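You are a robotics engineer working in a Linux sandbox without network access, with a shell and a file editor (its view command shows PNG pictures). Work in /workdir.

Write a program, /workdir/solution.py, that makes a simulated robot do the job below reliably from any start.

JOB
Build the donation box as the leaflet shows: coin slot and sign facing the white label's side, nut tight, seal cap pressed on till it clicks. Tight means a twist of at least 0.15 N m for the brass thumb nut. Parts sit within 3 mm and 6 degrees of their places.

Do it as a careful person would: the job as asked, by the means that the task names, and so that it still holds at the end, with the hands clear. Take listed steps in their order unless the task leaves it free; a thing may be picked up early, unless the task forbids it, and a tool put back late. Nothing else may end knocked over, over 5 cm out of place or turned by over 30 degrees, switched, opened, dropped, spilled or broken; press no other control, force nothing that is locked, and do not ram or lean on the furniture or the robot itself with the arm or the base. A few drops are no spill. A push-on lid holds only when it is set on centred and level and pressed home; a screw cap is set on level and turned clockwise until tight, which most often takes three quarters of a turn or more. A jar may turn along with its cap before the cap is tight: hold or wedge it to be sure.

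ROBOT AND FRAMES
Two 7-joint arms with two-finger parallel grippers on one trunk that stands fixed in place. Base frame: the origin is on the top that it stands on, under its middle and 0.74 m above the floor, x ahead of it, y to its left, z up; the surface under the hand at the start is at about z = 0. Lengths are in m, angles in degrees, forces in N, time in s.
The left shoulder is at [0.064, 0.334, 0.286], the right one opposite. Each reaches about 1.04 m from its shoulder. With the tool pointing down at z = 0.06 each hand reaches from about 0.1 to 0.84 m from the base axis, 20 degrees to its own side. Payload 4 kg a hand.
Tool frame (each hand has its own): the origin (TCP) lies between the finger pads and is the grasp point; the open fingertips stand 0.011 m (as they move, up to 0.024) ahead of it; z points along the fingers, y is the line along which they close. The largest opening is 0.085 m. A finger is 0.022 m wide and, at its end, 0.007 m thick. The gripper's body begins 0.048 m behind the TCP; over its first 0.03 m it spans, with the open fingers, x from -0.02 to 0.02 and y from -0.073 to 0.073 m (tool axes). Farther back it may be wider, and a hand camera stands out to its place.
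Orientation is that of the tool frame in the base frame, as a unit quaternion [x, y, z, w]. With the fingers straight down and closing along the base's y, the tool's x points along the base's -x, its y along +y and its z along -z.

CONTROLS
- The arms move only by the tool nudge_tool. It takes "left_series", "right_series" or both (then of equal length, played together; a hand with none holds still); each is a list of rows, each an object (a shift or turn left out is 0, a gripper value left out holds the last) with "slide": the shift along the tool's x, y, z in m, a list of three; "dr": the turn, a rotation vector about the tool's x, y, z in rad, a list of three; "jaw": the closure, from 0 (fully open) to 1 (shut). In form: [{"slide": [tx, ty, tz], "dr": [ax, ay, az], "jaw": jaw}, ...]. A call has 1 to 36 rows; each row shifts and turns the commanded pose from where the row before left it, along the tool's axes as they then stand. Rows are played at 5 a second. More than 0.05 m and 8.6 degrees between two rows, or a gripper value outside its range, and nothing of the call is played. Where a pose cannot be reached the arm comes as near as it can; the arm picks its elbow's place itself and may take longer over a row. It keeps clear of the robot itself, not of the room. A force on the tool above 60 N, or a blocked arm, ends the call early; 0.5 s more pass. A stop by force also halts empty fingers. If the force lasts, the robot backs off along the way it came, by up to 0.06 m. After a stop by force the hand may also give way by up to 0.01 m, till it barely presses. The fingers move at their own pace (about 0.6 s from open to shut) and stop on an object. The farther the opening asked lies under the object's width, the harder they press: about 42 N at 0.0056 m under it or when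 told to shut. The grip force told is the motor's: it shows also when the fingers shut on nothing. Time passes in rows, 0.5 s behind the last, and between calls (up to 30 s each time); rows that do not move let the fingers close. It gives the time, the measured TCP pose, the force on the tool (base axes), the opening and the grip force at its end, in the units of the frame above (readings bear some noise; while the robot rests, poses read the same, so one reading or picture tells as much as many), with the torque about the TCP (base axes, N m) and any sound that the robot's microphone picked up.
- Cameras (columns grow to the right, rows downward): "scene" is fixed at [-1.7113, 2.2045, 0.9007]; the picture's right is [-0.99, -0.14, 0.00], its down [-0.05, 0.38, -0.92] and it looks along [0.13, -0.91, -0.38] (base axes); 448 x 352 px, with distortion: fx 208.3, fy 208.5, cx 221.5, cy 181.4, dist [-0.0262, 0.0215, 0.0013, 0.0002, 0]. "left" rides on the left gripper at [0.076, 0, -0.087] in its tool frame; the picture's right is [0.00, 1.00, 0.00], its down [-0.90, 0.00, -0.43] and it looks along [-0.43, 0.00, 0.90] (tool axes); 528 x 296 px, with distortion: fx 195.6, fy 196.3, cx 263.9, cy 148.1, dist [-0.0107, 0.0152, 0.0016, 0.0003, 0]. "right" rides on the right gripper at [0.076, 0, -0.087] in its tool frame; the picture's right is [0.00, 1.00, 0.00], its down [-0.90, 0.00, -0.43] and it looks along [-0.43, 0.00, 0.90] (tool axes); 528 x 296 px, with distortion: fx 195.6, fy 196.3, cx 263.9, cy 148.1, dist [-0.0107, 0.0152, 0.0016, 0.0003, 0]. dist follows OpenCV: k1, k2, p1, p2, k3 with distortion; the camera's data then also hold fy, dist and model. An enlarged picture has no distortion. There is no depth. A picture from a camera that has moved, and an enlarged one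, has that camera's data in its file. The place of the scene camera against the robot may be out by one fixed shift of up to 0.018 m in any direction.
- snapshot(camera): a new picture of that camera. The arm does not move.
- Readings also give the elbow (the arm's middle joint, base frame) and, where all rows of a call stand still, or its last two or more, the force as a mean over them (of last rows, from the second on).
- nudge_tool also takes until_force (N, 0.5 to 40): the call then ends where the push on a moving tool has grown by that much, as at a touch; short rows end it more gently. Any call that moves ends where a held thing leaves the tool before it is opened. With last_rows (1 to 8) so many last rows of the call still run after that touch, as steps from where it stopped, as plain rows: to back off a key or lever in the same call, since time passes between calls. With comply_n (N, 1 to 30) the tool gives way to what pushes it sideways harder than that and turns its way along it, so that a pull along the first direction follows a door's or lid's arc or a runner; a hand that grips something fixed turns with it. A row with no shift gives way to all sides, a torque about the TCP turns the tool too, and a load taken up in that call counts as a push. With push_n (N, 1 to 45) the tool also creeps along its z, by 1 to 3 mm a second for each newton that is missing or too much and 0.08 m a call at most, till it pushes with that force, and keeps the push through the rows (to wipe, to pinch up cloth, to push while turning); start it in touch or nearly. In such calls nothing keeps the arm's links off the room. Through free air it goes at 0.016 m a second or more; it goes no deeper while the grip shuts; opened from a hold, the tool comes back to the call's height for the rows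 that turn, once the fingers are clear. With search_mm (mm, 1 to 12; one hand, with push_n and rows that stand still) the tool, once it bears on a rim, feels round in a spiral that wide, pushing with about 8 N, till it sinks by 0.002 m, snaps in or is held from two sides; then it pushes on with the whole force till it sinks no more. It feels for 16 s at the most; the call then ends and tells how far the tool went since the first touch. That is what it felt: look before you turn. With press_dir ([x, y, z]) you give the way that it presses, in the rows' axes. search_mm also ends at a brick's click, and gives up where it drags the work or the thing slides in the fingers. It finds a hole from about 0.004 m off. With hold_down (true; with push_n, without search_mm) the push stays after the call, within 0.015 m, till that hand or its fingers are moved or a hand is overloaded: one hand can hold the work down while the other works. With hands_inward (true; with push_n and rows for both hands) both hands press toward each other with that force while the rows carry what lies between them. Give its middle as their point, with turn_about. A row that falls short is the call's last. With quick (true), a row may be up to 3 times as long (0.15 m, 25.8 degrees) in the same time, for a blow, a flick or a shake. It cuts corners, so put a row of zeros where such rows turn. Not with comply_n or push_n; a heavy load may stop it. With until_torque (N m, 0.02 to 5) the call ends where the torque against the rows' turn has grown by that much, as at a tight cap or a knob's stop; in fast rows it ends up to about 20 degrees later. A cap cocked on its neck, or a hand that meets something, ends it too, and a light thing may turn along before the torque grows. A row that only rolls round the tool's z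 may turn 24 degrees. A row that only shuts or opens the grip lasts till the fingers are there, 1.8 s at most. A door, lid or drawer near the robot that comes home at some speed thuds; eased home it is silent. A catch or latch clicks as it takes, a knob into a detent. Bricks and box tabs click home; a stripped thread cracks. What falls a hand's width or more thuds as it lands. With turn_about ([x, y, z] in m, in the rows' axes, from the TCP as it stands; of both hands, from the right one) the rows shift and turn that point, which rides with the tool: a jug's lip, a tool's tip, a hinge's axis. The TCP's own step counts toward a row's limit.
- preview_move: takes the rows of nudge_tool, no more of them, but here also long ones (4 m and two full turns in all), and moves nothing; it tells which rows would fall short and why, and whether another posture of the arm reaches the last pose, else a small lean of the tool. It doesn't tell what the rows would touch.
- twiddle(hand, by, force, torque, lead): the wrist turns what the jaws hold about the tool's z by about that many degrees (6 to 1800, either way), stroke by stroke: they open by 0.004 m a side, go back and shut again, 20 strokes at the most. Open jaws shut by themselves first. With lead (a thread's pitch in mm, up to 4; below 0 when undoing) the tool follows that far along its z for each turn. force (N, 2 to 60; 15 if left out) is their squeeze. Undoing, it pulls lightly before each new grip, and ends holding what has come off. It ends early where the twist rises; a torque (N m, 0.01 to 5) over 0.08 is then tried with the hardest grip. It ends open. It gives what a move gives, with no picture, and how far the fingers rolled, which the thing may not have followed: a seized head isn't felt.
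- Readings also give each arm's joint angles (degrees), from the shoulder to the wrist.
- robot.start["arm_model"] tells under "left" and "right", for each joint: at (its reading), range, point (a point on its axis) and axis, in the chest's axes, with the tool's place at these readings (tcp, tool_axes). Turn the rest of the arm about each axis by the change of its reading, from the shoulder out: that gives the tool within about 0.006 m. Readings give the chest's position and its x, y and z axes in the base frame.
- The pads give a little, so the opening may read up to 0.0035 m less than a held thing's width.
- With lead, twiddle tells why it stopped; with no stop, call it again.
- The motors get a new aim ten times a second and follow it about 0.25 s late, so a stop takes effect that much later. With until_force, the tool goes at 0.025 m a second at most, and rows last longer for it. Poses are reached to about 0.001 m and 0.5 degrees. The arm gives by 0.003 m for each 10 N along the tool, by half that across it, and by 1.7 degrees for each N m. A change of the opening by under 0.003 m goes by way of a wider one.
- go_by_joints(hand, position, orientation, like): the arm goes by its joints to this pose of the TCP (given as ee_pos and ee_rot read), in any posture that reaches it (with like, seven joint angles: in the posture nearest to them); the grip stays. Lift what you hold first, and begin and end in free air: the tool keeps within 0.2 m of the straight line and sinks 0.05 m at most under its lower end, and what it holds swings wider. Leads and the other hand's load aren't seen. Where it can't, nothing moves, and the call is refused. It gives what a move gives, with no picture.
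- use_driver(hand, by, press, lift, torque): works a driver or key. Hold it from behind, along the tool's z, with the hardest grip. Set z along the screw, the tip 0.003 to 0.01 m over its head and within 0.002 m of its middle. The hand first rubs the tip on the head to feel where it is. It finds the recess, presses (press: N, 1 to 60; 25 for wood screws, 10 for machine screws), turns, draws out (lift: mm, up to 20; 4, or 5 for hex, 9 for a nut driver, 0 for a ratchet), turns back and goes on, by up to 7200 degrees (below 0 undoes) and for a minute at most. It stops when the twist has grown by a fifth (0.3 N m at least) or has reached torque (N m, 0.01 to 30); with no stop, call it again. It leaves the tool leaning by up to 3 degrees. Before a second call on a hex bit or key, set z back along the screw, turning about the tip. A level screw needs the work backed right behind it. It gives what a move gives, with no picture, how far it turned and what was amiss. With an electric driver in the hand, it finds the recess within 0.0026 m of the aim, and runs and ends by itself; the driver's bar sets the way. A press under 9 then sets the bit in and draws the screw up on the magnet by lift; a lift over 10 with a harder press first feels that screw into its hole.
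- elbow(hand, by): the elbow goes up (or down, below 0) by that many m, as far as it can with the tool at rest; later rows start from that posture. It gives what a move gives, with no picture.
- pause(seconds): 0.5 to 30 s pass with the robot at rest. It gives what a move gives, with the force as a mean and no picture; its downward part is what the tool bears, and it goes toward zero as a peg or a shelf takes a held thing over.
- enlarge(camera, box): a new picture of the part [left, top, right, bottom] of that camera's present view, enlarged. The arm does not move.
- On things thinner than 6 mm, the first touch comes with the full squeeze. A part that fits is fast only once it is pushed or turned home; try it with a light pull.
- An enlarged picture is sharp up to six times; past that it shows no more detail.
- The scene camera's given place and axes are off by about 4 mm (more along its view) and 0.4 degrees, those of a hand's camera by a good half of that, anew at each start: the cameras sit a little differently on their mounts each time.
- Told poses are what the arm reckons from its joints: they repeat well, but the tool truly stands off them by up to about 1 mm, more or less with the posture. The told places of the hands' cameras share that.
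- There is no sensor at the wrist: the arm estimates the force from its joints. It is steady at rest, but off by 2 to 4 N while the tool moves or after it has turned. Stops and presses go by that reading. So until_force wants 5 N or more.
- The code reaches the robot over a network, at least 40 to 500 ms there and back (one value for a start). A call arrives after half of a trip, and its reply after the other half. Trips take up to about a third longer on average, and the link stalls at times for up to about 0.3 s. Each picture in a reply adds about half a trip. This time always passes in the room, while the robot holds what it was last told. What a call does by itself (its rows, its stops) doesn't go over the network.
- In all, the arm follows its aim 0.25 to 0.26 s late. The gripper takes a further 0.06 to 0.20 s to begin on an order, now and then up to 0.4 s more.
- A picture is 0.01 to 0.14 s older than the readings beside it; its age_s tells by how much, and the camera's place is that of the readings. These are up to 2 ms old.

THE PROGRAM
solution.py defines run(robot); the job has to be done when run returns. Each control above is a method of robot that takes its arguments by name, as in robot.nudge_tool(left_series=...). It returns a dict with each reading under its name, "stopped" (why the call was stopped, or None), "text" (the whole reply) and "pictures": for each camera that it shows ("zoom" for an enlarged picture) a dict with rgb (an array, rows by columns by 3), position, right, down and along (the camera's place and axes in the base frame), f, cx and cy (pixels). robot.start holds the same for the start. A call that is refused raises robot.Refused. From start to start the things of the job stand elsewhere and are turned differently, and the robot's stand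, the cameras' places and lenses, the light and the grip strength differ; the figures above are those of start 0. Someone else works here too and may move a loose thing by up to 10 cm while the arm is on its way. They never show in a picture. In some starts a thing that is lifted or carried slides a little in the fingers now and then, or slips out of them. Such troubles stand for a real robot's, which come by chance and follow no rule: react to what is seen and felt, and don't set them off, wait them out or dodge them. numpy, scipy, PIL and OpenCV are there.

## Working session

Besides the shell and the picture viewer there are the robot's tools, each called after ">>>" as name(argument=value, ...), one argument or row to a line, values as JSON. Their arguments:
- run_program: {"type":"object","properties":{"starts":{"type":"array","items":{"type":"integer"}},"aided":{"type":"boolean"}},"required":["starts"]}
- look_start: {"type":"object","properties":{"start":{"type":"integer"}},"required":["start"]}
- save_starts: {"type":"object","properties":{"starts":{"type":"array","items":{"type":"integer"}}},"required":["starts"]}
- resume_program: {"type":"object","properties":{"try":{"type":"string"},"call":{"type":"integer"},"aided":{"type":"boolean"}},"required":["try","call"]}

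Start 0 reads:
clock: 0.0
left_ee_pos: [0.4597, -0.0047, 0.3651]
left_ee_rot: [0.0, 1.0, 0.001, -0.001]
left_wrist_force: [0.0, 0.0, 0.0]
left_moment: [0.0, 0.0, 0.0]
left_finger_gap: 0.0853
left_grip_force: 0.1
left_joint angles: [41.6, 29.6, 3.6, 56.2, -1.8, 94.4, 141.4]
left_elbow: [0.2189, 0.1961, 0.6511]
right_ee_pos: [0.4912, -0.381, 0.3064]
right_ee_rot: [-0.001, 1.0, 0.0, 0.001]
right_wrist_force: [0.0, 0.0, 0.0]
right_moment: [0.0, 0.0, 0.0]
right_finger_gap: 0.0853
right_grip_force: 0.0
right_joint angles: [37.6, 28.3, 70.5, 86.9, -26.8, 83.6, -146.2]
right_elbow: [0.228, -0.2131, 0.6542]
chest position: [0.0, -0.0001, 0.2857]
chest axes: [[1.0, -0.0004, 0.0], [0.0004, 1.0, 0.0], [0.0, 0.0, 1.0]]
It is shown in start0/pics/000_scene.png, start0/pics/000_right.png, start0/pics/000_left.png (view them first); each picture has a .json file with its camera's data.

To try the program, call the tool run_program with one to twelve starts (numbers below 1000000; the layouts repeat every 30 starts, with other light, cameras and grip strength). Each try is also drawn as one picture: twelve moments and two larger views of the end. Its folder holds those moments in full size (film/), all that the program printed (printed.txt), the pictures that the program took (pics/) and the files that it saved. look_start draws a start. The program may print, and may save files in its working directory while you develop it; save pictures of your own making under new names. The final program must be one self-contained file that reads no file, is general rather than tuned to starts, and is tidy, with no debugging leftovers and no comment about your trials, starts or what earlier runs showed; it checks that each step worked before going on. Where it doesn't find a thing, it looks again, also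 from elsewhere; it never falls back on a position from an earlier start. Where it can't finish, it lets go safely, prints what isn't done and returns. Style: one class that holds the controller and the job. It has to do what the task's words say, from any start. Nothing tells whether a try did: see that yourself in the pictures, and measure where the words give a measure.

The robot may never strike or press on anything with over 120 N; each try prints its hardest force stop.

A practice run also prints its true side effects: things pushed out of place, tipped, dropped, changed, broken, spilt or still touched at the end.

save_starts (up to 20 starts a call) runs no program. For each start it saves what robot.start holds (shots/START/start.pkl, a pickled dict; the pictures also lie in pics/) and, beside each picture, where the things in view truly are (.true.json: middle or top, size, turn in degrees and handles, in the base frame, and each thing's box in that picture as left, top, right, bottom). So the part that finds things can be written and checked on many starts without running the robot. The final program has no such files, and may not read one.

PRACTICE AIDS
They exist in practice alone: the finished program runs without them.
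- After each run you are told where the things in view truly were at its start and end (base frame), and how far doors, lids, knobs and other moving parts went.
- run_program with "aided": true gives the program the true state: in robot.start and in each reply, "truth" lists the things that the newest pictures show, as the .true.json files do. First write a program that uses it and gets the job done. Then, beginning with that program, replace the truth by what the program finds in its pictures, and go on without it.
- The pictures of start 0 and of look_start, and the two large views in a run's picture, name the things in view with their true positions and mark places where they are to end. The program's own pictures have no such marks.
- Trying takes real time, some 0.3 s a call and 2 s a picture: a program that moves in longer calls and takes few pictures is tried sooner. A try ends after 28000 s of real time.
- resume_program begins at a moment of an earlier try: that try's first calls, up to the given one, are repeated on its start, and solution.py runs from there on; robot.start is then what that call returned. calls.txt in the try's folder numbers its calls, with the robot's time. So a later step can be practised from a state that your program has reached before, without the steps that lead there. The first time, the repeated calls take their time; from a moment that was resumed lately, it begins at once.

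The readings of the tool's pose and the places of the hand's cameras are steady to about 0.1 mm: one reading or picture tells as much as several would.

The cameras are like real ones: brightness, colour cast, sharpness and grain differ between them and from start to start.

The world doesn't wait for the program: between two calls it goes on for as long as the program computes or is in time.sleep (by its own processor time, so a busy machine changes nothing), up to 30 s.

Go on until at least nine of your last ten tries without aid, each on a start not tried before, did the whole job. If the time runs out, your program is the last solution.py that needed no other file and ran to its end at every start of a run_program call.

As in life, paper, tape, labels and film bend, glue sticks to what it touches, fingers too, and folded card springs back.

```bash
cd /workdir; ls -laR . | head -50; cat start0/pics/*.json; nproc; free -g; python3 -V; pip list 2>/dev/null
```

```text
.:
total 16
drwxr-xr-x  4 agent agent 4096 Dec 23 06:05 .
drwxr-xr-x 22 root  root  4096 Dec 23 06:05 ..
drwxr-xr-x  2 agent agent 4096 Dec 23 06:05 pics
drwxr-xr-x  3 agent agent 4096 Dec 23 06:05 start0

./pics:
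total 8
drwxr-xr-x 2 agent agent 4096 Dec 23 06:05 .
drwxr-xr-x 4 agent agent 4096 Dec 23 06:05 ..

./start0:
total 12
drwxr-xr-x 3 agent agent 4096 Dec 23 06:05 .
drwxr-xr-x 4 agent agent 4096 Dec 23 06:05 ..
drwxr-xr-x 2 agent agent 4096 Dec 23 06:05 pics

./start0/pics:
total 712
drwxr-xr-x 2 agent agent   4096 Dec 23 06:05 .
drwxr-xr-x 3 agent agent   4096 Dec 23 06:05 ..
-rw-r--r-- 1 agent agent    275 Jan  1  1970 000_left.json
-rw-r--r-- 1 agent agent 241131 Jan  1  1970 000_left.png
-rw-r--r-- 1 agent agent    274 Jan  1  1970 000_right.json
-rw-r--r-- 1 agent agent 210901 Jan  1  1970 000_right.png
-rw-r--r-- 1 agent agent    277 Jan  1  1970 000_scene.json
-rw-r--r-- 1 agent agent 253147 Jan  1  1970 000_scene.png
{"position": [0.3831, -0.0044, 0.4514], "right": [-0.0003, 1.0, 0.0014], "down": [0.9031, -0.0004, 0.4293], "along": [0.4293, 0.0014, -0.9031], "f": 195.6, "cx": 263.9, "cy": 148.1, "fy": 196.3, "dist": [-0.0107, 0.0152, 0.0016, 0.0003, 0], "model": "radial", "age_s": 0.025}{"position": [0.4167, -0.3815, 0.3932], "right": [-0.0026, 1.0, 0.0002], "down": [0.9018, 0.0021, 0.4321], "along": [0.4321, 0.0012, -0.9018], "f": 195.6, "cx": 263.9, "cy": 148.1, "fy": 196.3, "dist": [-0.0107, 0.0152, 0.0016, 0.0003, 0], "model": "radial", "age_s": 0.054}{"position": [-1.7113, 2.2045, 0.9007], "right": [-0.9907, -0.136, 0.0], "down": [-0.0522, 0.3802, -0.9234], "along": [0.1256, -0.9149, -0.3838], "f": 208.3, "cx": 221.5, "cy": 181.4, "fy": 208.5, "dist": [-0.0262, 0.0215, 0.0013, 0.0002, 0], "model": "radial", "age_s": 0.034}2
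               total        used        free      shared  buff/cache   available
Mem:               3           0           3           0           0           3
Swap:              0           0           0
Python 3.13.15
```

View /workdir/start0/pics/000_scene.png

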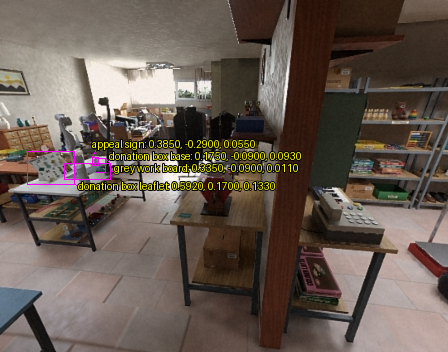

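View /workdir/start0/pics/000_right.png

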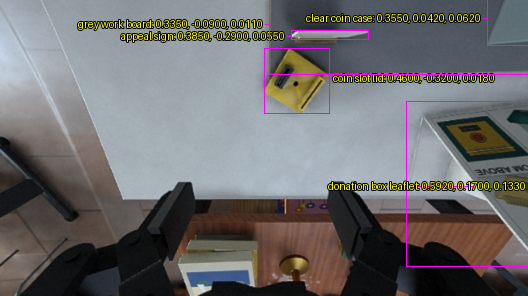

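View /workdir/start0/pics/000_left.png

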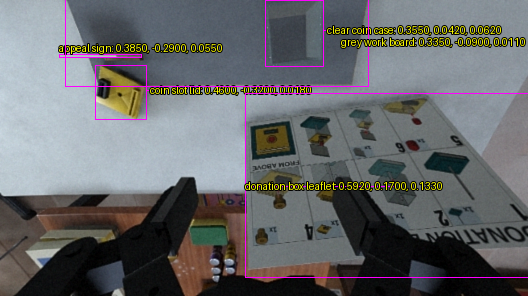

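>>> save_starts(
  starts=[0,1,2,3,4,5,6,7,8,9,10,11,12,13,14,15,16,17,18,19],
)

```text
shots/0: start.pkl, pics/000_scene.true.json, pics/000_right.true.json, pics/000_left.true.json
shots/1: start.pkl, pics/000_scene.true.json, pics/000_right.true.json, pics/000_left.true.json
shots/2: start.pkl, pics/000_scene.true.json, pics/000_right.true.json, pics/000_left.true.json
shots/3: start.pkl, pics/000_scene.true.json, pics/000_right.true.json, pics/000_left.true.json
shots/4: start.pkl, pics/000_scene.true.json, pics/000_right.true.json, pics/000_left.true.json
shots/5: start.pkl, pics/000_scene.true.json, pics/000_right.true.json, pics/000_left.true.json
shots/6: start.pkl, pics/000_scene.true.json, pics/000_right.true.json, pics/000_left.true.json
shots/7: start.pkl, pics/000_scene.true.json, pics/000_right.true.json, pics/000_left.true.json
shots/8: start.pkl, pics/000_scene.true.json, pics/000_right.true.json, pics/000_left.true.json
shots/9: start.pkl, pics/000_scene.true.json, pics/000_right.true.json, pics/000_left.true.json
shots/10: start.pkl, pics/000_scene.true.json, pics/000_right.true.json, pics/000_left.true.json
shots/11: start.pkl, pics/000_scene.true.json, pics/000_right.true.json, pics/000_left.true.json
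shots/12: start.pkl, pics/000_scene.true.json, pics/000_right.true.json, pics/000_left.true.json
shots/13: start.pkl, pics/000_scene.true.json, pics/000_right.true.json, pics/000_left.true.json
shots/14: start.pkl, pics/000_scene.true.json, pics/000_right.true.json, pics/000_left.true.json
shots/15: start.pkl, pics/000_scene.true.json, pics/000_right.true.json, pics/000_left.true.json
shots/16: start.pkl, pics/000_scene.true.json, pics/000_right.true.json, pics/000_left.true.json
shots/17: start.pkl, pics/000_scene.true.json, pics/000_right.true.json, pics/000_left.true.json
shots/18: start.pkl, pics/000_scene.true.json, pics/000_right.true.json, pics/000_left.true.json
shots/19: start.pkl, pics/000_scene.true.json, pics/000_right.true.json, pics/000_left.true.json
```

>>> look_start(
  start=1,
)

```text
clock: 0.0
left_ee_pos: [0.4593, 0.0211, 0.3659]
left_ee_rot: [0.0, 1.0, 0.0, 0.0]
left_wrist_force: [0.0, 0.0, 0.0]
left_moment: [0.0, 0.0, 0.0]
left_finger_gap: 0.0852
left_grip_force: 0.1
left_joint angles: [35.5, 27.1, -3.8, 60.3, 1.7, 92.7, 141.2]
left_elbow: [0.219, 0.223, 0.6611]
right_ee_pos: [0.4273, -0.3365, 0.2742]
right_ee_rot: [0.001, 1.0, 0.0, 0.001]
right_wrist_force: [0.0, 0.0, 0.0]
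right_moment: [0.0, 0.0, 0.0]
right_finger_gap: 0.0852
right_grip_force: 0.1
right_joint angles: [121.0, -43.6, 80.2, 103.0, 43.0, 87.2, 132.9]
right_elbow: [0.2162, -0.57, 0.595]
chest position: [-0.0, -0.0001, 0.2859]
chest axes: [[1.0, -0.0004, 0.0], [0.0004, 1.0, 0.0], [0.0, 0.0, 1.0]]
pictures: runs/002_start1/pics/000_scene.png, runs/002_start1/pics/000_right.png, runs/002_start1/pics/000_left.png
```

```bash
cd /workdir; ls -R shots/0 runs; for f in shots/0/pics/*.true.json; do echo $f; cat $f; echo; done; python3 -c "
import pickle
d=pickle.load(open('shots/0/start.pkl','rb'))
for k,v in d.items():
    if k=='pictures':
        for c,p in v.items(): print(c,{a:(b if a!='rgb' else b.shape) for a,b in p.items()})
    else: print(k,':',v)
"; python3 -c "
import numpy,scipy,cv2,PIL;print(numpy.__version__,scipy.__version__,cv2.__version__,PIL.__version__)"
```

```text
runs:
002_start1

runs/002_start1:
pics

runs/002_start1/pics:
000_left.json
000_left.png
000_right.json
000_right.png
000_scene.json
000_scene.png

shots/0:
pics
start.pkl

shots/0/pics:
000_left.json
000_left.png
000_left.true.json
000_right.json
000_right.png
000_right.true.json
000_scene.json
000_scene.png
000_scene.true.json
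shots/0/pics/000_left.true.json
{"time_s": 0.0, "things": [{"name": "donation box base", "centre": [0.175, -0.09, 0.093], "size": [0.112, 0.112, 0.178], "yaw": 24.0, "tilt": 3, "foot_top_z": [0.0, 0.186]}, {"name": "clear coin case", "centre": [0.355, 0.042, 0.062], "size": [0.081, 0.081, 0.11], "yaw": -84.0, "tilt": 0, "foot_top_z": [0.007, 0.117], "box": [265, 0, 323, 66]}, {"name": "coin slot lid", "centre": [0.46, -0.32, 0.018], "size": [0.086, 0.086, 0.026], "yaw": -31.0, "tilt": 6, "foot_top_z": [-0.001, 0.038], "box": [95, 65, 146, 119]}, {"name": "appeal sign", "centre": [0.385, -0.29, 0.055], "size": [0.09, 0.003, 0.096], "yaw": -90.0, "tilt": 0, "foot_top_z": [0.007, 0.103], "box": [59, 54, 141, 57]}, {"name": "donation box leaflet", "centre": [0.592, 0.17, 0.133], "size": [0.42, 0.193, 0.265], "yaw": -82.0, "tilt": 0, "foot_top_z": [0.0, 0.265], "box": [245, 93, 542, 277]}, {"name": "grey work board", "centre": [0.335, -0.09, 0.011], "size": [0.56, 0.22, 0.021], "yaw": -90.0, "tilt": 0, "foot_top_z": [0.0, 0.021], "box": [65, -3, 368, 86]}]}
shots/0/pics/000_right.true.json
{"time_s": 0.0, "things": [{"name": "donation box base", "centre": [0.175, -0.09, 0.093], "size": [0.112, 0.112, 0.178], "yaw": 24.0, "tilt": 3, "foot_top_z": [0.0, 0.186]}, {"name": "clear coin case", "centre": [0.355, 0.042, 0.062], "size": [0.081, 0.081, 0.11], "yaw": -84.0, "tilt": 0, "foot_top_z": [0.007, 0.117], "box": [487, -9, 544, 45]}, {"name": "coin slot lid", "centre": [0.46, -0.32, 0.018], "size": [0.086, 0.086, 0.026], "yaw": -31.0, "tilt": 6, "foot_top_z": [-0.001, 0.038], "box": [264, 48, 329, 113]}, {"name": "appeal sign", "centre": [0.385, -0.29, 0.055], "size": [0.09, 0.003, 0.096], "yaw": -90.0, "tilt": 0, "foot_top_z": [0.007, 0.103], "box": [291, 30, 368, 39]}, {"name":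 "donation box leaflet", "centre": [0.592, 0.17, 0.133], "size": [0.42, 0.193, 0.265], "yaw": -82.0, "tilt": 0, "foot_top_z": [0.0, 0.265], "box": [406, 101, 542, 266]}, {"name": "grey work board", "centre": [0.335, -0.09, 0.011], "size": [0.56, 0.22, 0.021], "yaw": -90.0, "tilt": 0, "foot_top_z": [0.0, 0.021], "box": [269, -9, 544, 74]}]}
shots/0/pics/000_scene.true.json
{"time_s": 0.0, "things": [{"name": "donation box base", "centre": [0.175, -0.09, 0.093], "size": [0.112, 0.112, 0.178], "yaw": 24.0, "tilt": 3, "foot_top_z": [0.0, 0.186], "box": [95, 158, 105, 172]}, {"name": "clear coin case", "centre": [0.355, 0.042, 0.062], "size": [0.081, 0.081, 0.11], "yaw": -84.0, "tilt": 0, "foot_top_z": [0.007, 0.117]}, {"name": "coin slot lid", "centre": [0.46, -0.32, 0.018], "size": [0.086, 0.086, 0.026], "yaw": -31.0, "tilt": 6, "foot_top_z": [-0.001, 0.038]}, {"name": "appeal sign", "centre": [0.385, -0.29, 0.055], "size": [0.09, 0.003, 0.096], "yaw": -90.0, "tilt": 0, "foot_top_z": [0.007, 0.103], "box": [92, 157, 98, 165]}, {"name": "donation box leaflet", "centre": [0.592, 0.17, 0.133], "size": [0.42, 0.193, 0.265], "yaw": -82.0, "tilt": 0, "foot_top_z": [0.0, 0.265], "box": [27, 151, 74, 184]}, {"name": "grey work board", "centre": [0.335, -0.09, 0.011], "size": [0.56, 0.22, 0.021], "yaw": -90.0, "tilt": 0, "foot_top_z": [0.0, 0.021], "box": [64, 163, 110, 179]}]}
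stopped : None
text : clock: 0.0
left_ee_pos: [0.4597, -0.0047, 0.3651]
left_ee_rot: [0.0, 1.0, 0.001, -0.001]
left_wrist_force: [0.0, 0.0, 0.0]
left_moment: [0.0, 0.0, 0.0]
left_finger_gap: 0.0853
left_grip_force: 0.1
left_joint angles: [41.6, 29.6, 3.6, 56.2, -1.8, 94.4, 141.4]
left_elbow: [0.2189, 0.1961, 0.6511]
right_ee_pos: [0.4912, -0.381, 0.3064]
right_ee_rot: [-0.001, 1.0, 0.0, 0.001]
right_wrist_force: [0.0, 0.0, 0.0]
right_moment: [0.0, 0.0, 0.0]
right_finger_gap: 0.0853
right_grip_force: 0.0
right_joint angles: [37.6, 28.3, 70.5, 86.9, -26.8, 83.6, -146.2]
right_elbow: [0.228, -0.2131, 0.6542]
chest position: [0.0, -0.0001, 0.2857]
chest axes: [[1.0, -0.0004, 0.0], [0.0004, 1.0, 0.0], [0.0, 0.0, 1.0]]
clock : 0.0
left_ee_pos : [0.4597, -0.0047, 0.3651]
left_ee_rot : [0.0, 1.0, 0.001, -0.001]
left_wrist_force : [0.0, 0.0, 0.0]
left_moment : [0.0, 0.0, 0.0]
left_finger_gap : 0.0853
left_grip_force : 0.1
left_joint angles : [41.6, 29.6, 3.6, 56.2, -1.8, 94.4, 141.4]
left_elbow : [0.2189, 0.1961, 0.6511]
right_ee_pos : [0.4912, -0.381, 0.3064]
right_ee_rot : [-0.001, 1.0, 0.0, 0.001]
right_wrist_force : [0.0, 0.0, 0.0]
right_moment : [0.0, 0.0, 0.0]
right_finger_gap : 0.0853
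right_grip_force : 0.0
right_joint angles : [37.6, 28.3, 70.5, 86.9, -26.8, 83.6, -146.2]
right_elbow : [0.228, -0.2131, 0.6542]
chest position : [0.0, -0.0001, 0.2857]
chest axes : [[1.0, -0.0004, 0.0], [0.0004, 1.0, 0.0], [0.0, 0.0, 1.0]]
scene {'position': array([-1.7113,  2.2045,  0.9007]), 'right': array([-0.9907, -0.136 ,  0.    ]), 'down': array([-0.0522,  0.3802, -0.9234]), 'along': array([ 0.1256, -0.9149, -0.3838]), 'f': 208.3, 'cx': 221.5, 'cy': 181.4, 'fy': 208.5, 'dist': array([-0.0262,  0.0215,  0.0013,  0.0002,  0.    ]), 'model': 'radial', 'age_s': 0.034, 'rgb': (352, 448, 3)}
right {'position': array([ 0.4167, -0.3815,  0.3932]), 'right': array([-2.6e-03,  1.0e+00,  2.0e-04]), 'down': array([0.9018, 0.0021, 0.4321]), 'along': array([ 0.4321,  0.0012, -0.9018]), 'f': 195.6, 'cx': 263.9, 'cy': 148.1, 'fy': 196.3, 'dist': array([-0.0107,  0.0152,  0.0016,  0.0003,  0.    ]), 'model': 'radial', 'age_s': 0.054, 'rgb': (296, 528, 3)}
left {'position': array([ 0.3831, -0.0044,  0.4514]), 'right': array([-3.0e-04,  1.0e+00,  1.4e-03]), 'down': array([ 9.031e-01, -4.000e-04,  4.293e-01]), 'along': array([ 0.4293,  0.0014, -0.9031]), 'f': 195.6, 'cx': 263.9, 'cy': 148.1, 'fy': 196.3, 'dist': array([-0.0107,  0.0152,  0.0016,  0.0003,  0.    ]), 'model': 'radial', 'age_s': 0.025, 'rgb': (296, 528, 3)}
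arm_model : {'left': {'at': [41.61, 29.61, 3.65, 56.18, -1.81, 94.38, 141.43], 'range': [[-175.0, 175.0], [-126.0, 126.0], [-175.0, 175.0], [2.0, 145.0], [-175.0, 175.0], [-117.0, 117.0], [-175.0, 175.0]], 'point': [[0.06, 0.33, -0.1283], [0.0636, 0.334, 0.0], [0.1455, 0.2698, 0.1829], [0.2193, 0.1957, 0.3656], [0.3779, 0.0612, 0.3809], [0.4603, -0.0048, 0.3887], [0.4599, -0.0047, 0.2213]], 'axis': [[0.0, 0.0, -1.0], [0.664, 0.7477, 0.0], [0.3695, -0.3281, 0.8694], [0.6213, 0.783, 0.0314], [0.7797, -0.6217, 0.0741], [0.6234, 0.7819, 0.0], [-0.0018, 0.0013, -1.0]], 'slides': [False, False, False, False, False, False, False], 'tcp': [0.4597, -0.0045, 0.0792], 'tool_axes': [[-1.0, 0.0, 0.0018], [0.0, 1.0, 0.0013], [-0.0018, 0.0013, -1.0]]}, 'right': {'at': [37.63, 28.28, 70.54, 86.94, -26.76, 83.6, -146.19], 'range': [[-175.0, 175.0], [-126.0, 126.0], [-175.0, 175.0], [2.0, 145.0], [-175.0, 175.0], [-117.0, 117.0], [-175.0, 175.0]], 'point': [[0.06, -0.33, -0.1283], [0.0633, -0.3343, 0.0], [0.1461, -0.2785, 0.1853], [0.2279, -0.2127, 0.3677], [0.4032, -0.3227, 0.3418], [0.4909, -0.3809, 0.3301], [0.4912, -0.3808, 0.1627]], 'axis': [[0.0, 0.0, 1.0], [-0.6105, 0.792, 0.0], [-0.3752, -0.2893, -0.8807], [0.4542, 0.7708, -0.4467], [-0.8269, 0.5513, 0.1105], [0.5548, 0.832, 0.0009], [-0.0013, -0.0002, 1.0]], 'slides': [False, False, False, False, False, False, False], 'tcp': [0.4914, -0.3807, 0.0206], 'tool_axes': [[-1.0, -0.002, -0.0013], [-0.002, 1.0, 0.0002], [0.0013, 0.0002, -1.0]]}}
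2.3.5 1.16.1 4.12.0 12.3.0
```

```bash
cd /workdir; python3 -c "
import json,glob
for s in range(20):
    th={}
    for c in ['scene','left','right']:
        for t in json.load(open(f'shots/{s}/pics/000_{c}.true.json'))['things']: th[t['name']]=t
    import pickle
    d=pickle.load(open(f'shots/{s}/start.pkl','rb'))
    print('---',s,d['left_ee_pos'],d['right_ee_pos'],d['chest position'],d['pictures']['scene']['position'],d['pictures']['left']['f'],d['pictures']['left']['rgb'].shape)
    for n,t in th.items(): print('  ',n,{k:v for k,v in t.items() if k not in('name','box')})
"
```

```text
--- 0 [0.4597, -0.0047, 0.3651] [0.4912, -0.381, 0.3064] [0.0, -0.0001, 0.2857] [-1.7113  2.2045  0.9007] 195.6 (296, 528, 3)
   donation box base {'centre': [0.175, -0.09, 0.093], 'size': [0.112, 0.112, 0.178], 'yaw': 24.0, 'tilt': 3, 'foot_top_z': [0.0, 0.186]}
   clear coin case {'centre': [0.355, 0.042, 0.062], 'size': [0.081, 0.081, 0.11], 'yaw': -84.0, 'tilt': 0, 'foot_top_z': [0.007, 0.117]}
   coin slot lid {'centre': [0.46, -0.32, 0.018], 'size': [0.086, 0.086, 0.026], 'yaw': -31.0, 'tilt': 6, 'foot_top_z': [-0.001, 0.038]}
   appeal sign {'centre': [0.385, -0.29, 0.055], 'size': [0.09, 0.003, 0.096], 'yaw': -90.0, 'tilt': 0, 'foot_top_z': [0.007, 0.103]}
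   donation box leaflet {'centre': [0.592, 0.17, 0.133], 'size': [0.42, 0.193, 0.265], 'yaw': -82.0, 'tilt': 0, 'foot_top_z': [0.0, 0.265]}
   grey work board {'centre': [0.335, -0.09, 0.011], 'size': [0.56, 0.22, 0.021], 'yaw': -90.0, 'tilt': 0, 'foot_top_z': [0.0, 0.021]}
--- 1 [0.4593, 0.0211, 0.3659] [0.4273, -0.3365, 0.2742] [-0.0, -0.0001, 0.2859] [-0.9591  2.0564  1.4018] 195.6 (296, 528, 3)
   donation box base {'centre': [0.119, -0.049, 0.093], 'size': [0.112, 0.112, 0.178], 'yaw': 88.0, 'tilt': 4, 'foot_top_z': [0.0, 0.185]}
   clear coin case {'centre': [0.305, 0.042, 0.062], 'size': [0.081, 0.081, 0.11], 'yaw': -84.0, 'tilt': 0, 'foot_top_z': [0.007, 0.117]}
   coin slot lid {'centre': [0.243, -0.306, 0.02], 'size': [0.086, 0.086, 0.026], 'yaw': 100.0, 'tilt': 0, 'foot_top_z': [0.007, 0.033]}
   appeal sign {'centre': [0.335, -0.29, 0.055], 'size': [0.09, 0.003, 0.096], 'yaw': -90.0, 'tilt': 0, 'foot_top_z': [0.007, 0.103]}
   donation box leaflet {'centre': [0.544, 0.159, 0.133], 'size': [0.42, 0.193, 0.265], 'yaw': -92.0, 'tilt': 0, 'foot_top_z': [0.0, 0.265]}
   grey work board {'centre': [0.285, -0.09, 0.011], 'size': [0.56, 0.22, 0.021], 'yaw': -90.0, 'tilt': 0, 'foot_top_z': [0.0, 0.021]}
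   sponge {'centre': [0.76, -0.15, 0.076], 'corners': [[0.73, -0.195, 0.089], [0.79, -0.195, 0.063], [0.79, -0.105, 0.063], [0.73, -0.105, 0.063]], 'top_z': 0.092}
--- 2 [0.4438, 0.314, 0.3106] [0.4523, -0.0829, 0.2806] [0.0002, -0.0002, 0.286] [2.3986 3.024  0.9467] 195.6 (296, 528, 3)
   donation box base {'centre': [0.41, 0.05, 0.096], 'size': [0.112, 0.112, 0.178], 'yaw': -180.0, 'tilt': 0, 'foot_top_z': [0.007, 0.185]}
   clear coin case {'centre': [0.615, 0.177, 0.059], 'size': [0.081, 0.081, 0.11], 'yaw': 35.0, 'tilt': 4, 'foot_top_z': [0.0, 0.117]}
   coin slot lid {'centre': [0.471, 0.183, 0.013], 'size': [0.086, 0.086, 0.026], 'yaw': 2.0, 'tilt': 0, 'foot_top_z': [0.0, 0.026]}
   appeal sign {'centre': [0.21, -0.035, 0.055], 'size': [0.09, 0.003, 0.096], 'yaw': -180.0, 'tilt': 0, 'foot_top_z': [0.007, 0.103]}
   brass thumb nut {'centre': [0.362, 0.141, 0.013], 'size': [0.027, 0.027, 0.026], 'yaw': -78.0, 'tilt': 0, 'foot_top_z': [0.0, 0.026]}
   red seal cap {'centre': [0.645, 0.005, 0.016], 'size': [0.018, 0.018, 0.018], 'yaw': 90.0, 'tilt': 0, 'foot_top_z': [0.007, 0.025]}
   grey work board {'centre': [0.41, 0.015, 0.011], 'size': [0.56, 0.22, 0.021], 'yaw': -180.0, 'tilt': 0, 'foot_top_z': [0.0, 0.021]}
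   donation box leaflet {'centre': [0.694, -0.266, 0.133], 'size': [0.42, 0.193, 0.265], 'yaw': -176.0, 'tilt': 0, 'foot_top_z': [0.0, 0.265]}
   sponge {'centre': [0.35, -0.46, 0.076], 'corners': [[0.305, -0.43, 0.089], [0.305, -0.49, 0.063], [0.395, -0.49, 0.063], [0.395, -0.43, 0.063]], 'top_z': 0.092}
--- 3 [0.4447, 0.1197, 0.3361] [0.4729, -0.2672, 0.3161] [0.0, 0.0001, 0.2858] [-1.6297  2.4432  0.6164] 195.6 (296, 528, 3)
   donation box base {'centre': [0.2, -0.04, 0.096], 'size': [0.112, 0.112, 0.178], 'yaw': -90.0, 'tilt': 0, 'foot_top_z': [0.007, 0.185]}
   clear coin case {'centre': [0.255, 0.092, 0.062], 'size': [0.081, 0.081, 0.11], 'yaw': -84.0, 'tilt': 0, 'foot_top_z': [0.007, 0.117]}
   appeal sign {'centre': [0.285, -0.24, 0.055], 'size': [0.09, 0.003, 0.096], 'yaw': -90.0, 'tilt': 0, 'foot_top_z': [0.007, 0.103]}
   red seal cap {'centre': [0.361, 0.105, 0.009], 'size': [0.018, 0.018, 0.018], 'yaw': 157.0, 'tilt': 0, 'foot_top_z': [0.0, 0.018]}
   donation box leaflet {'centre': [0.514, 0.216, 0.133], 'size': [0.42, 0.193, 0.265], 'yaw': -87.0, 'tilt': 0, 'foot_top_z': [0.0, 0.265]}
   sponge {'centre': [0.71, -0.1, 0.076], 'corners': [[0.68, -0.145, 0.089], [0.74, -0.145, 0.063], [0.74, -0.055, 0.063], [0.68, -0.055, 0.063]], 'top_z': 0.092}
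   candlestick {'centre': [0.81, -0.25, 0.138], 'size': [0.08, 0.08, 0.155], 'yaw': 180.0, 'tilt': 0, 'foot_top_z': [0.06, 0.215]}
   book {'centre': [0.801, -0.424, 0.075], 'size': [0.135, 0.205, 0.03], 'yaw': -90.0, 'tilt': 0, 'foot_top_z': [0.06, 0.09]}
   grey work board {'centre': [0.235, -0.04, 0.011], 'size': [0.56, 0.22, 0.021], 'yaw': -90.0, 'tilt': 0, 'foot_top_z': [0.0, 0.021]}
   battery {'centre': [0.788, -0.09, 0.085], 'size': [0.026, 0.026, 0.05], 'yaw': -113.0, 'tilt': 0, 'foot_top_z': [0.06, 0.11]}
--- 4 [0.4185, 0.1912, 0.3635] [0.4935, -0.2305, 0.3135] [0.0001, -0.0002, 0.2857] [-0.6344  2.5509  0.534 ] 195.6 (296, 528, 3)
   donation box base {'centre': [0.3, 0.06, 0.096], 'size': [0.112, 0.112, 0.178], 'yaw': -90.0, 'tilt': 0, 'foot_top_z': [0.007, 0.185]}
   clear coin case {'centre': [0.355, 0.192, 0.062], 'size': [0.081, 0.081, 0.11], 'yaw': -84.0, 'tilt': 0, 'foot_top_z': [0.007, 0.117]}
   coin slot lid {'centre': [0.468, -0.182, 0.018], 'size': [0.086, 0.086, 0.026], 'yaw': 75.0, 'tilt': 6, 'foot_top_z': [-0.001, 0.036]}
   appeal sign {'centre': [0.385, -0.14, 0.055], 'size': [0.09, 0.003, 0.096], 'yaw': -90.0, 'tilt': 0, 'foot_top_z': [0.007, 0.103]}
   red seal cap {'centre': [0.483, 0.142, 0.009], 'size': [0.018, 0.018, 0.018], 'yaw': 163.0, 'tilt': 0, 'foot_top_z': [0.0, 0.018]}
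   donation box leaflet {'centre': [0.615, 0.171, 0.133], 'size': [0.42, 0.193, 0.265], 'yaw': -91.0, 'tilt': 0, 'foot_top_z': [0.0, 0.265]}
   grey work board {'centre': [0.335, 0.06, 0.011], 'size': [0.56, 0.22, 0.021], 'yaw': -90.0, 'tilt': 0, 'foot_top_z': [0.0, 0.021]}
--- 5 [0.4433, 0.1201, 0.2706] [0.423, -0.3413, 0.3119] [-0.0001, 0.0001, 0.2857] [-0.6629  2.4865  1.3433] 195.6 (296, 528, 3)
   donation box base {'centre': [0.3, -0.04, 0.096], 'size': [0.112, 0.112, 0.178], 'yaw': -90.0, 'tilt': 0, 'foot_top_z': [0.007, 0.185]}
   clear coin case {'centre': [0.355, 0.092, 0.062], 'size': [0.081, 0.081, 0.11], 'yaw': -84.0, 'tilt': 0, 'foot_top_z': [0.007, 0.117]}
   coin slot lid {'centre': [0.264, -0.26, 0.02], 'size': [0.086, 0.086, 0.026], 'yaw': 25.0, 'tilt': 0, 'foot_top_z': [0.007, 0.033]}
   appeal sign {'centre': [0.385, -0.24, 0.055], 'size': [0.09, 0.003, 0.096], 'yaw': -90.0, 'tilt': 0, 'foot_top_z': [0.007, 0.103]}
   red seal cap {'centre': [0.476, 0.055, 0.009], 'size': [0.018, 0.018, 0.018], 'yaw': 156.0, 'tilt': 0, 'foot_top_z': [0.0, 0.018]}
   donation box leaflet {'centre': [0.602, 0.195, 0.133], 'size': [0.42, 0.193, 0.265], 'yaw': -90.0, 'tilt': 0, 'foot_top_z': [0.0, 0.265]}
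   grey work board {'centre': [0.335, -0.04, 0.011], 'size': [0.56, 0.22, 0.021], 'yaw': -90.0, 'tilt': 0, 'foot_top_z': [0.0, 0.021]}
--- 6 [0.4592, 0.017, 0.3649] [0.4221, -0.5435, 0.3587] [0.0001, -0.0002, 0.2859] [-0.9294  2.0603  1.4162] 195.6 (296, 528, 3)
   donation box base {'centre': [0.272, -0.077, 0.096], 'size': [0.112, 0.112, 0.178], 'yaw': -89.0, 'tilt': 0, 'foot_top_z': [0.007, 0.185]}
   clear coin case {'centre': [0.122, 0.128, 0.055], 'size': [0.081, 0.081, 0.11], 'yaw': 177.0, 'tilt': 0, 'foot_top_z': [0.0, 0.11]}
   coin slot lid {'centre': [0.265, -0.212, 0.02], 'size': [0.086, 0.086, 0.026], 'yaw': 1.0, 'tilt': 0, 'foot_top_z': [0.007, 0.033]}
   appeal sign {'centre': [0.361, -0.275, 0.055], 'size': [0.09, 0.003, 0.096], 'yaw': -89.0, 'tilt': 0, 'foot_top_z': [0.007, 0.103]}
   donation box leaflet {'centre': [0.551, 0.181, 0.133], 'size': [0.42, 0.193, 0.265], 'yaw': -85.0, 'tilt': 0, 'foot_top_z': [0.0, 0.265]}
   grey work board {'centre': [0.307, -0.076, 0.011], 'size': [0.56, 0.22, 0.021], 'yaw': -89.0, 'tilt': 0, 'foot_top_z': [0.0, 0.021]}
   sponge {'centre': [0.76, -0.1, 0.076], 'corners': [[0.73, -0.145, 0.089], [0.79, -0.145, 0.063], [0.79, -0.055, 0.063], [0.73, -0.055, 0.063]], 'top_z': 0.092}
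--- 7 [0.4565, -0.0542, 0.3657] [0.4148, -0.6151, 0.2869] [0.0, 0.0, 0.2857] [-2.8981  2.1843  1.1941] 195.6 (296, 528, 3)
   donation box base {'centre': [0.136, -0.159, 0.093], 'size': [0.112, 0.112, 0.178], 'yaw': 95.0, 'tilt': 4, 'foot_top_z': [0.0, 0.186]}
   clear coin case {'centre': [0.309, 0.044, 0.062], 'size': [0.081, 0.081, 0.11], 'yaw': -84.0, 'tilt': 0, 'foot_top_z': [0.007, 0.117]}
   coin slot lid {'centre': [0.26, -0.352, 0.02], 'size': [0.086, 0.086, 0.026], 'yaw': 17.0, 'tilt': 0, 'foot_top_z': [0.007, 0.033]}
   appeal sign {'centre': [0.341, -0.288, 0.055], 'size': [0.09, 0.003, 0.096], 'yaw': -90.0, 'tilt': 0, 'foot_top_z': [0.007, 0.103]}
   donation box leaflet {'centre': [0.567, 0.169, 0.133], 'size': [0.42, 0.193, 0.265], 'yaw': -93.0, 'tilt': 0, 'foot_top_z': [0.0, 0.265]}
   grey work board {'centre': [0.29, -0.088, 0.011], 'size': [0.56, 0.22, 0.021], 'yaw': -90.0, 'tilt': 0, 'foot_top_z': [0.0, 0.021]}
   sponge {'centre': [0.76, -0.15, 0.076], 'corners': [[0.73, -0.195, 0.089], [0.79, -0.195, 0.063], [0.79, -0.105, 0.063], [0.73, -0.105, 0.063]], 'top_z': 0.092}
--- 8 [0.4536, 0.0746, 0.327] [0.4021, -0.3663, 0.3533] [-0.0, -0.0, 0.286] [-2.234   1.6426  1.3051] 195.6 (296, 528, 3)
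   donation box base {'centre': [0.25, -0.04, 0.096], 'size': [0.112, 0.112, 0.178], 'yaw': -90.0, 'tilt': 0, 'foot_top_z': [0.007, 0.185]}
   clear coin case {'centre': [0.117, 0.15, 0.055], 'size': [0.081, 0.081, 0.11], 'yaw': -178.0, 'tilt': 0, 'foot_top_z': [0.0, 0.11]}
   coin slot lid {'centre': [0.24, -0.175, 0.02], 'size': [0.086, 0.086, 0.026], 'yaw': 0.0, 'tilt': 0, 'foot_top_z': [0.007, 0.033]}
   appeal sign {'centre': [0.335, -0.24, 0.055], 'size': [0.09, 0.003, 0.096], 'yaw': -90.0, 'tilt': 0, 'foot_top_z': [0.007, 0.103]}
   brass thumb nut {'centre': [0.465, -0.099, 0.013], 'size': [0.027, 0.027, 0.026], 'yaw': 158.0, 'tilt': 0, 'foot_top_z': [0.0, 0.026]}
   donation box leaflet {'centre': [0.573, 0.213, 0.133], 'size': [0.42, 0.193, 0.265], 'yaw': -91.0, 'tilt': 0, 'foot_top_z': [0.0, 0.265]}
   grey work board {'centre': [0.285, -0.04, 0.011], 'size': [0.56, 0.22, 0.021], 'yaw': -90.0, 'tilt': 0, 'foot_top_z': [0.0, 0.021]}
   sponge {'centre': [0.76, -0.1, 0.076], 'corners': [[0.73, -0.145, 0.089], [0.79, -0.145, 0.063], [0.79, -0.055, 0.063], [0.73, -0.055, 0.063]], 'top_z': 0.092}
--- 9 [0.458, -0.0384, 0.3652] [0.4259, -0.4597, 0.348] [0.0, -0.0, 0.2856] [-0.9776  2.305   1.5215] 195.6 (296, 528, 3)
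   donation box base {'centre': [0.3, -0.14, 0.096], 'size': [0.112, 0.112, 0.178], 'yaw': -90.0, 'tilt': 0, 'foot_top_z': [0.007, 0.185]}
   clear coin case {'centre': [0.172, -0.099, 0.055], 'size': [0.081, 0.081, 0.11], 'yaw': -175.0, 'tilt': 0, 'foot_top_z': [0.0, 0.11]}
   coin slot lid {'centre': [0.302, -0.394, 0.02], 'size': [0.086, 0.086, 0.026], 'yaw': -103.0, 'tilt': 0, 'foot_top_z': [0.007, 0.033]}
   appeal sign {'centre': [0.385, -0.34, 0.055], 'size': [0.09, 0.003, 0.096], 'yaw': -90.0, 'tilt': 0, 'foot_top_z': [0.007, 0.103]}
   donation box leaflet {'centre': [0.597, 0.151, 0.133], 'size': [0.42, 0.193, 0.265], 'yaw': -86.0, 'tilt': 0, 'foot_top_z': [0.0, 0.265]}
   grey work board {'centre': [0.335, -0.14, 0.011], 'size': [0.56, 0.22, 0.021], 'yaw': -90.0, 'tilt': 0, 'foot_top_z': [0.0, 0.021]}
--- 10 [0.3667, 0.0866, 0.3479] [0.4721, -0.2708, 0.2676] [-0.0002, -0.0, 0.2857] [-1.8306  2.3919  0.7252] 195.6 (296, 528, 3)
   donation box base {'centre': [0.206, 0.001, 0.096], 'size': [0.112, 0.112, 0.178], 'yaw': -89.0, 'tilt': 0, 'foot_top_z': [0.007, 0.185]}
   clear coin case {'centre': [0.26, 0.133, 0.062], 'size': [0.081, 0.081, 0.11], 'yaw': -83.0, 'tilt': 0, 'foot_top_z': [0.007, 0.117]}
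   coin slot lid {'centre': [0.202, -0.221, 0.02], 'size': [0.086, 0.086, 0.026], 'yaw': 71.0, 'tilt': 0, 'foot_top_z': [0.007, 0.033]}
   appeal sign {'centre': [0.293, -0.199, 0.055], 'size': [0.09, 0.003, 0.096], 'yaw': -89.0, 'tilt': 0, 'foot_top_z': [0.007, 0.103]}
   donation box leaflet {'centre': [0.508, 0.285, 0.133], 'size': [0.42, 0.193, 0.265], 'yaw': -84.0, 'tilt': 0, 'foot_top_z': [0.0, 0.265]}
   book {'centre': [0.801, -0.374, 0.075], 'size': [0.135, 0.205, 0.03], 'yaw': -90.0, 'tilt': 0, 'foot_top_z': [0.06, 0.09]}
   grey work board {'centre': [0.241, 0.001, 0.011], 'size': [0.56, 0.22, 0.021], 'yaw': -89.0, 'tilt': 0, 'foot_top_z': [0.0, 0.021]}
   sponge {'centre': [0.71, -0.05, 0.076], 'corners': [[0.68, -0.095, 0.089], [0.74, -0.095, 0.063], [0.74, -0.005, 0.063], [0.68, -0.005, 0.063]], 'top_z': 0.092}
   candlestick {'centre': [0.81, -0.2, 0.138], 'size': [0.08, 0.08, 0.155], 'yaw': 180.0, 'tilt': 0, 'foot_top_z': [0.06, 0.215]}
   battery {'centre': [0.788, -0.04, 0.085], 'size': [0.026, 0.026, 0.05], 'yaw': -113.0, 'tilt': 0, 'foot_top_z': [0.06, 0.11]}
--- 11 [0.4849, 0.246, 0.2573] [0.3723, -0.0532, 0.3483] [0.0001, 0.0001, 0.2858] [2.3628 2.0478 1.5363] 195.6 (296, 528, 3)
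   donation box base {'centre': [0.522, 0.168, 0.093], 'size': [0.112, 0.112, 0.178], 'yaw': -17.0, 'tilt': 3, 'foot_top_z': [0.0, 0.186]}
   clear coin case {'centre': [0.642, -0.005, 0.062], 'size': [0.081, 0.081, 0.11], 'yaw': -174.0, 'tilt': 0, 'foot_top_z': [0.007, 0.117]}
   coin slot lid {'centre': [0.268, -0.108, 0.018], 'size': [0.086, 0.086, 0.026], 'yaw': -178.0, 'tilt': 9, 'foot_top_z': [-0.001, 0.038]}
   appeal sign {'centre': [0.31, -0.035, 0.055], 'size': [0.09, 0.003, 0.096], 'yaw': 180.0, 'tilt': 0, 'foot_top_z': [0.007, 0.103]}
   brass thumb nut {'centre': [0.766, 0.191, 0.013], 'size': [0.027, 0.027, 0.026], 'yaw': -21.0, 'tilt': 180, 'foot_top_z': [0.0, 0.026]}
   red seal cap {'centre': [0.494, -0.166, 0.009], 'size': [0.018, 0.018, 0.018], 'yaw': -18.0, 'tilt': 0, 'foot_top_z': [0.0, 0.018]}
   grey work board {'centre': [0.51, 0.015, 0.011], 'size': [0.56, 0.22, 0.021], 'yaw': 180.0, 'tilt': 0, 'foot_top_z': [0.0, 0.021]}
--- 12 [0.3705, 0.2716, 0.3312] [0.3696, -0.0715, 0.3331] [0.0, -0.0, 0.2858] [2.9101 1.695  1.5505] 195.6 (296, 528, 3)
   donation box base {'centre': [0.474, 0.167, 0.093], 'size': [0.112, 0.112, 0.178], 'yaw': 177.0, 'tilt': 5, 'foot_top_z': [0.0, 0.186]}
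   clear coin case {'centre': [0.644, 0.148, 0.06], 'size': [0.081, 0.081, 0.11], 'yaw': -10.0, 'tilt': 6, 'foot_top_z': [0.0, 0.12]}
   coin slot lid {'centre': [0.26, 0.057, 0.02], 'size': [0.086, 0.086, 0.026], 'yaw': -164.0, 'tilt': 0, 'foot_top_z': [0.007, 0.033]}
   appeal sign {'centre': [0.31, -0.035, 0.055], 'size': [0.09, 0.003, 0.096], 'yaw': -180.0, 'tilt': 0, 'foot_top_z': [0.007, 0.103]}
   brass thumb nut {'centre': [0.764, 0.164, 0.013], 'size': [0.027, 0.027, 0.026], 'yaw': -114.0, 'tilt': 0, 'foot_top_z': [0.0, 0.026]}
   red seal cap {'centre': [0.745, 0.005, 0.016], 'size': [0.018, 0.018, 0.018], 'yaw': 90.0, 'tilt': 0, 'foot_top_z': [0.007, 0.025]}
   grey work board {'centre': [0.51, 0.015, 0.011], 'size': [0.56, 0.22, 0.021], 'yaw': -180.0, 'tilt': 0, 'foot_top_z': [0.0, 0.021]}
   donation box leaflet {'centre': [0.653, -0.264, 0.133], 'size': [0.42, 0.193, 0.265], 'yaw': 179.0, 'tilt': 0, 'foot_top_z': [0.0, 0.265]}
--- 13 [0.4384, 0.1374, 0.3421] [0.4052, -0.2169, 0.2986] [0.0002, 0.0001, 0.2857] [-2.2082  2.419   0.9846] 195.6 (296, 528, 3)
   donation box base {'centre': [0.3, 0.06, 0.096], 'size': [0.112, 0.112, 0.178], 'yaw': -90.0, 'tilt': 0, 'foot_top_z': [0.007, 0.185]}
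   clear coin case {'centre': [0.355, 0.192, 0.062], 'size': [0.081, 0.081, 0.11], 'yaw': -84.0, 'tilt': 0, 'foot_top_z': [0.007, 0.117]}
   coin slot lid {'centre': [0.304, -0.196, 0.02], 'size': [0.086, 0.086, 0.026], 'yaw': -142.0, 'tilt': 0, 'foot_top_z': [0.007, 0.033]}
   appeal sign {'centre': [0.385, -0.14, 0.055], 'size': [0.09, 0.003, 0.096], 'yaw': -90.0, 'tilt': 0, 'foot_top_z': [0.007, 0.103]}
   red seal cap {'centre': [0.486, 0.186, 0.009], 'size': [0.018, 0.018, 0.018], 'yaw': 114.0, 'tilt': 0, 'foot_top_z': [0.0, 0.018]}
   donation box leaflet {'centre': [0.626, 0.246, 0.133], 'size': [0.42, 0.193, 0.265], 'yaw': -92.0, 'tilt': 0, 'foot_top_z': [0.0, 0.265]}
   grey work board {'centre': [0.335, 0.06, 0.011], 'size': [0.56, 0.22, 0.021], 'yaw': -90.0, 'tilt': 0, 'foot_top_z': [0.0, 0.021]}
--- 14 [0.4597, 0.0021, 0.3659] [0.4148, -0.4696, 0.3497] [-0.0001, -0.0001, 0.2858] [-1.1474  2.1381  1.1605] 195.6 (296, 528, 3)
   donation box base {'centre': [0.171, -0.098, 0.093], 'size': [0.112, 0.112, 0.178], 'yaw': -47.0, 'tilt': 3, 'foot_top_z': [0.0, 0.186]}
   clear coin case {'centre': [0.355, 0.042, 0.062], 'size': [0.081, 0.081, 0.11], 'yaw': -84.0, 'tilt': 0, 'foot_top_z': [0.007, 0.117]}
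   coin slot lid {'centre': [0.204, -0.25, 0.018], 'size': [0.086, 0.086, 0.026], 'yaw': -78.0, 'tilt': 7, 'foot_top_z': [-0.001, 0.036]}
   appeal sign {'centre': [0.385, -0.29, 0.055], 'size': [0.09, 0.003, 0.096], 'yaw': -90.0, 'tilt': 0, 'foot_top_z': [0.007, 0.103]}
   donation box leaflet {'centre': [0.589, 0.068, 0.133], 'size': [0.42, 0.193, 0.265], 'yaw': -81.0, 'tilt': 0, 'foot_top_z': [0.0, 0.265]}
   grey work board {'centre': [0.335, -0.09, 0.011], 'size': [0.56, 0.22, 0.021], 'yaw': -90.0, 'tilt': 0, 'foot_top_z': [0.0, 0.021]}
--- 15 [0.4141, 0.1996, 0.3542] [0.4154, -0.198, 0.3466] [-0.0001, -0.0, 0.2859] [2.6999 2.528  1.3557] 195.6 (296, 528, 3)
   donation box base {'centre': [0.51, 0.05, 0.096], 'size': [0.112, 0.112, 0.178], 'yaw': -180.0, 'tilt': 0, 'foot_top_z': [0.007, 0.185]}
   clear coin case {'centre': [0.652, 0.181, 0.055], 'size': [0.081, 0.081, 0.11], 'yaw': 122.0, 'tilt': 0, 'foot_top_z': [0.0, 0.11]}
   coin slot lid {'centre': [0.287, 0.033, 0.02], 'size': [0.086, 0.086, 0.026], 'yaw': -87.0, 'tilt': 0, 'foot_top_z': [0.007, 0.033]}
   appeal sign {'centre': [0.31, -0.035, 0.055], 'size': [0.09, 0.003, 0.096], 'yaw': -180.0, 'tilt': 0, 'foot_top_z': [0.007, 0.103]}
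   brass thumb nut {'centre': [0.567, -0.121, 0.013], 'size': [0.027, 0.027, 0.026], 'yaw': 32.0, 'tilt': 0, 'foot_top_z': [0.0, 0.026]}
   red seal cap {'centre': [0.572, 0.143, 0.009], 'size': [0.018, 0.018, 0.018], 'yaw': 155.0, 'tilt': 0, 'foot_top_z': [0.0, 0.018]}
   sponge {'centre': [0.45, -0.46, 0.076], 'corners': [[0.405, -0.43, 0.089], [0.405, -0.49, 0.063], [0.495, -0.49, 0.063], [0.495, -0.43, 0.063]], 'top_z': 0.092}
   grey work board {'centre': [0.51, 0.015, 0.011], 'size': [0.56, 0.22, 0.021], 'yaw': -180.0, 'tilt': 0, 'foot_top_z': [0.0, 0.021]}
   battery {'centre': [0.5, -0.538, 0.085], 'size': [0.026, 0.026, 0.05], 'yaw': 133.0, 'tilt': 0, 'foot_top_z': [0.06, 0.11]}
   candlestick {'centre': [0.3, -0.56, 0.138], 'size': [0.08, 0.08, 0.155], 'yaw': 90.0, 'tilt': 0, 'foot_top_z': [0.06, 0.215]}
--- 16 [0.4862, 0.2429, 0.3246] [0.3671, -0.0839, 0.3271] [0.0002, -0.0, 0.2859] [2.5155 1.2706 1.5545] 195.6 (296, 528, 3)
   donation box base {'centre': [0.51, 0.05, 0.096], 'size': [0.112, 0.112, 0.178], 'yaw': -180.0, 'tilt': 0, 'foot_top_z': [0.007, 0.185]}
   clear coin case {'centre': [0.642, -0.005, 0.062], 'size': [0.081, 0.081, 0.11], 'yaw': -174.0, 'tilt': 0, 'foot_top_z': [0.007, 0.117]}
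   coin slot lid {'centre': [0.299, 0.079, 0.02], 'size': [0.086, 0.086, 0.026], 'yaw': -177.0, 'tilt': 0, 'foot_top_z': [0.007, 0.033]}
   appeal sign {'centre': [0.31, -0.035, 0.055], 'size': [0.09, 0.003, 0.096], 'yaw': -180.0, 'tilt': 0, 'foot_top_z': [0.007, 0.103]}
   brass thumb nut {'centre': [0.767, 0.182, 0.013], 'size': [0.027, 0.027, 0.026], 'yaw': -18.0, 'tilt': 180, 'foot_top_z': [0.0, 0.026]}
   red seal cap {'centre': [0.586, -0.112, 0.009], 'size': [0.018, 0.018, 0.018], 'yaw': 41.0, 'tilt': 0, 'foot_top_z': [0.0, 0.018]}
   grey work board {'centre': [0.51, 0.015, 0.011], 'size': [0.56, 0.22, 0.021], 'yaw': -180.0, 'tilt': 0, 'foot_top_z': [0.0, 0.021]}
--- 17 [0.4596, -0.0019, 0.3644] [0.4293, -0.464, 0.3499] [0.0002, 0.0001, 0.2859] [-1.7425  2.0066  1.2596] 195.6 (296, 528, 3)
   donation box base {'centre': [0.25, -0.09, 0.096], 'size': [0.112, 0.112, 0.178], 'yaw': -90.0, 'tilt': 0, 'foot_top_z': [0.007, 0.185]}
   clear coin case {'centre': [0.305, 0.042, 0.062], 'size': [0.081, 0.081, 0.11], 'yaw': -84.0, 'tilt': 0, 'foot_top_z': [0.007, 0.117]}
   appeal sign {'centre': [0.335, -0.29, 0.055], 'size': [0.09, 0.003, 0.096], 'yaw': -90.0, 'tilt': 0, 'foot_top_z': [0.007, 0.103]}
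   donation box leaflet {'centre': [0.545, 0.211, 0.133], 'size': [0.42, 0.193, 0.265], 'yaw': -97.0, 'tilt': 0, 'foot_top_z': [0.0, 0.265]}
   grey work board {'centre': [0.285, -0.09, 0.011], 'size': [0.56, 0.22, 0.021], 'yaw': -90.0, 'tilt': 0, 'foot_top_z': [0.0, 0.021]}
   sponge {'centre': [0.76, -0.15, 0.076], 'corners': [[0.73, -0.195, 0.089], [0.79, -0.195, 0.063], [0.79, -0.105, 0.063], [0.73, -0.105, 0.063]], 'top_z': 0.092}
--- 18 [0.4586, 0.0348, 0.3652] [0.4416, -0.3169, 0.2949] [-0.0001, -0.0001, 0.2859] [-1.0971  1.9663  1.4844] 195.6 (296, 528, 3)
   donation box base {'centre': [0.3, -0.09, 0.096], 'size': [0.112, 0.112, 0.178], 'yaw': -90.0, 'tilt': 0, 'foot_top_z': [0.007, 0.185]}
   clear coin case {'centre': [0.355, 0.042, 0.062], 'size': [0.081, 0.081, 0.11], 'yaw': -84.0, 'tilt': 0, 'foot_top_z': [0.007, 0.117]}
   coin slot lid {'centre': [0.201, -0.267, 0.017], 'size': [0.086, 0.086, 0.026], 'yaw': -3.0, 'tilt': 7, 'foot_top_z': [-0.001, 0.036]}
   appeal sign {'centre': [0.385, -0.29, 0.055], 'size': [0.09, 0.003, 0.096], 'yaw': -90.0, 'tilt': 0, 'foot_top_z': [0.007, 0.103]}
   donation box leaflet {'centre': [0.619, 0.132, 0.133], 'size': [0.42, 0.193, 0.265], 'yaw': -89.0, 'tilt': 0, 'foot_top_z': [0.0, 0.265]}
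   grey work board {'centre': [0.335, -0.09, 0.011], 'size': [0.56, 0.22, 0.021], 'yaw': -90.0, 'tilt': 0, 'foot_top_z': [0.0, 0.021]}
--- 19 [0.4599, -0.0059, 0.3661] [0.4424, -0.4815, 0.3413] [0.0, 0.0, 0.2858] [-0.977   2.0614  1.3926] 195.6 (296, 528, 3)
   donation box base {'centre': [0.118, -0.14, 0.089], 'size': [0.112, 0.112, 0.178], 'yaw': 89.0, 'tilt': 0, 'foot_top_z': [0.0, 0.178]}
   clear coin case {'centre': [0.305, 0.042, 0.062], 'size': [0.081, 0.081, 0.11], 'yaw': -84.0, 'tilt': 0, 'foot_top_z': [0.007, 0.117]}
   coin slot lid {'centre': [0.198, -0.318, 0.02], 'size': [0.086, 0.086, 0.026], 'yaw': -5.0, 'tilt': 0, 'foot_top_z': [0.007, 0.033]}
   appeal sign {'centre': [0.335, -0.29, 0.055], 'size': [0.09, 0.003, 0.096], 'yaw': -90.0, 'tilt': 0, 'foot_top_z': [0.007, 0.103]}
   donation box leaflet {'centre': [0.57, 0.087, 0.133], 'size': [0.42, 0.193, 0.265], 'yaw': -92.0, 'tilt': 0, 'foot_top_z': [0.0, 0.265]}
   grey work board {'centre': [0.285, -0.09, 0.011], 'size': [0.56, 0.22, 0.021], 'yaw': -90.0, 'tilt': 0, 'foot_top_z': [0.0, 0.021]}
   sponge {'centre': [0.76, -0.15, 0.076], 'corners': [[0.73, -0.195, 0.089], [0.79, -0.195, 0.063], [0.79, -0.105, 0.063], [0.73, -0.105, 0.063]], 'top_z': 0.092}
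```

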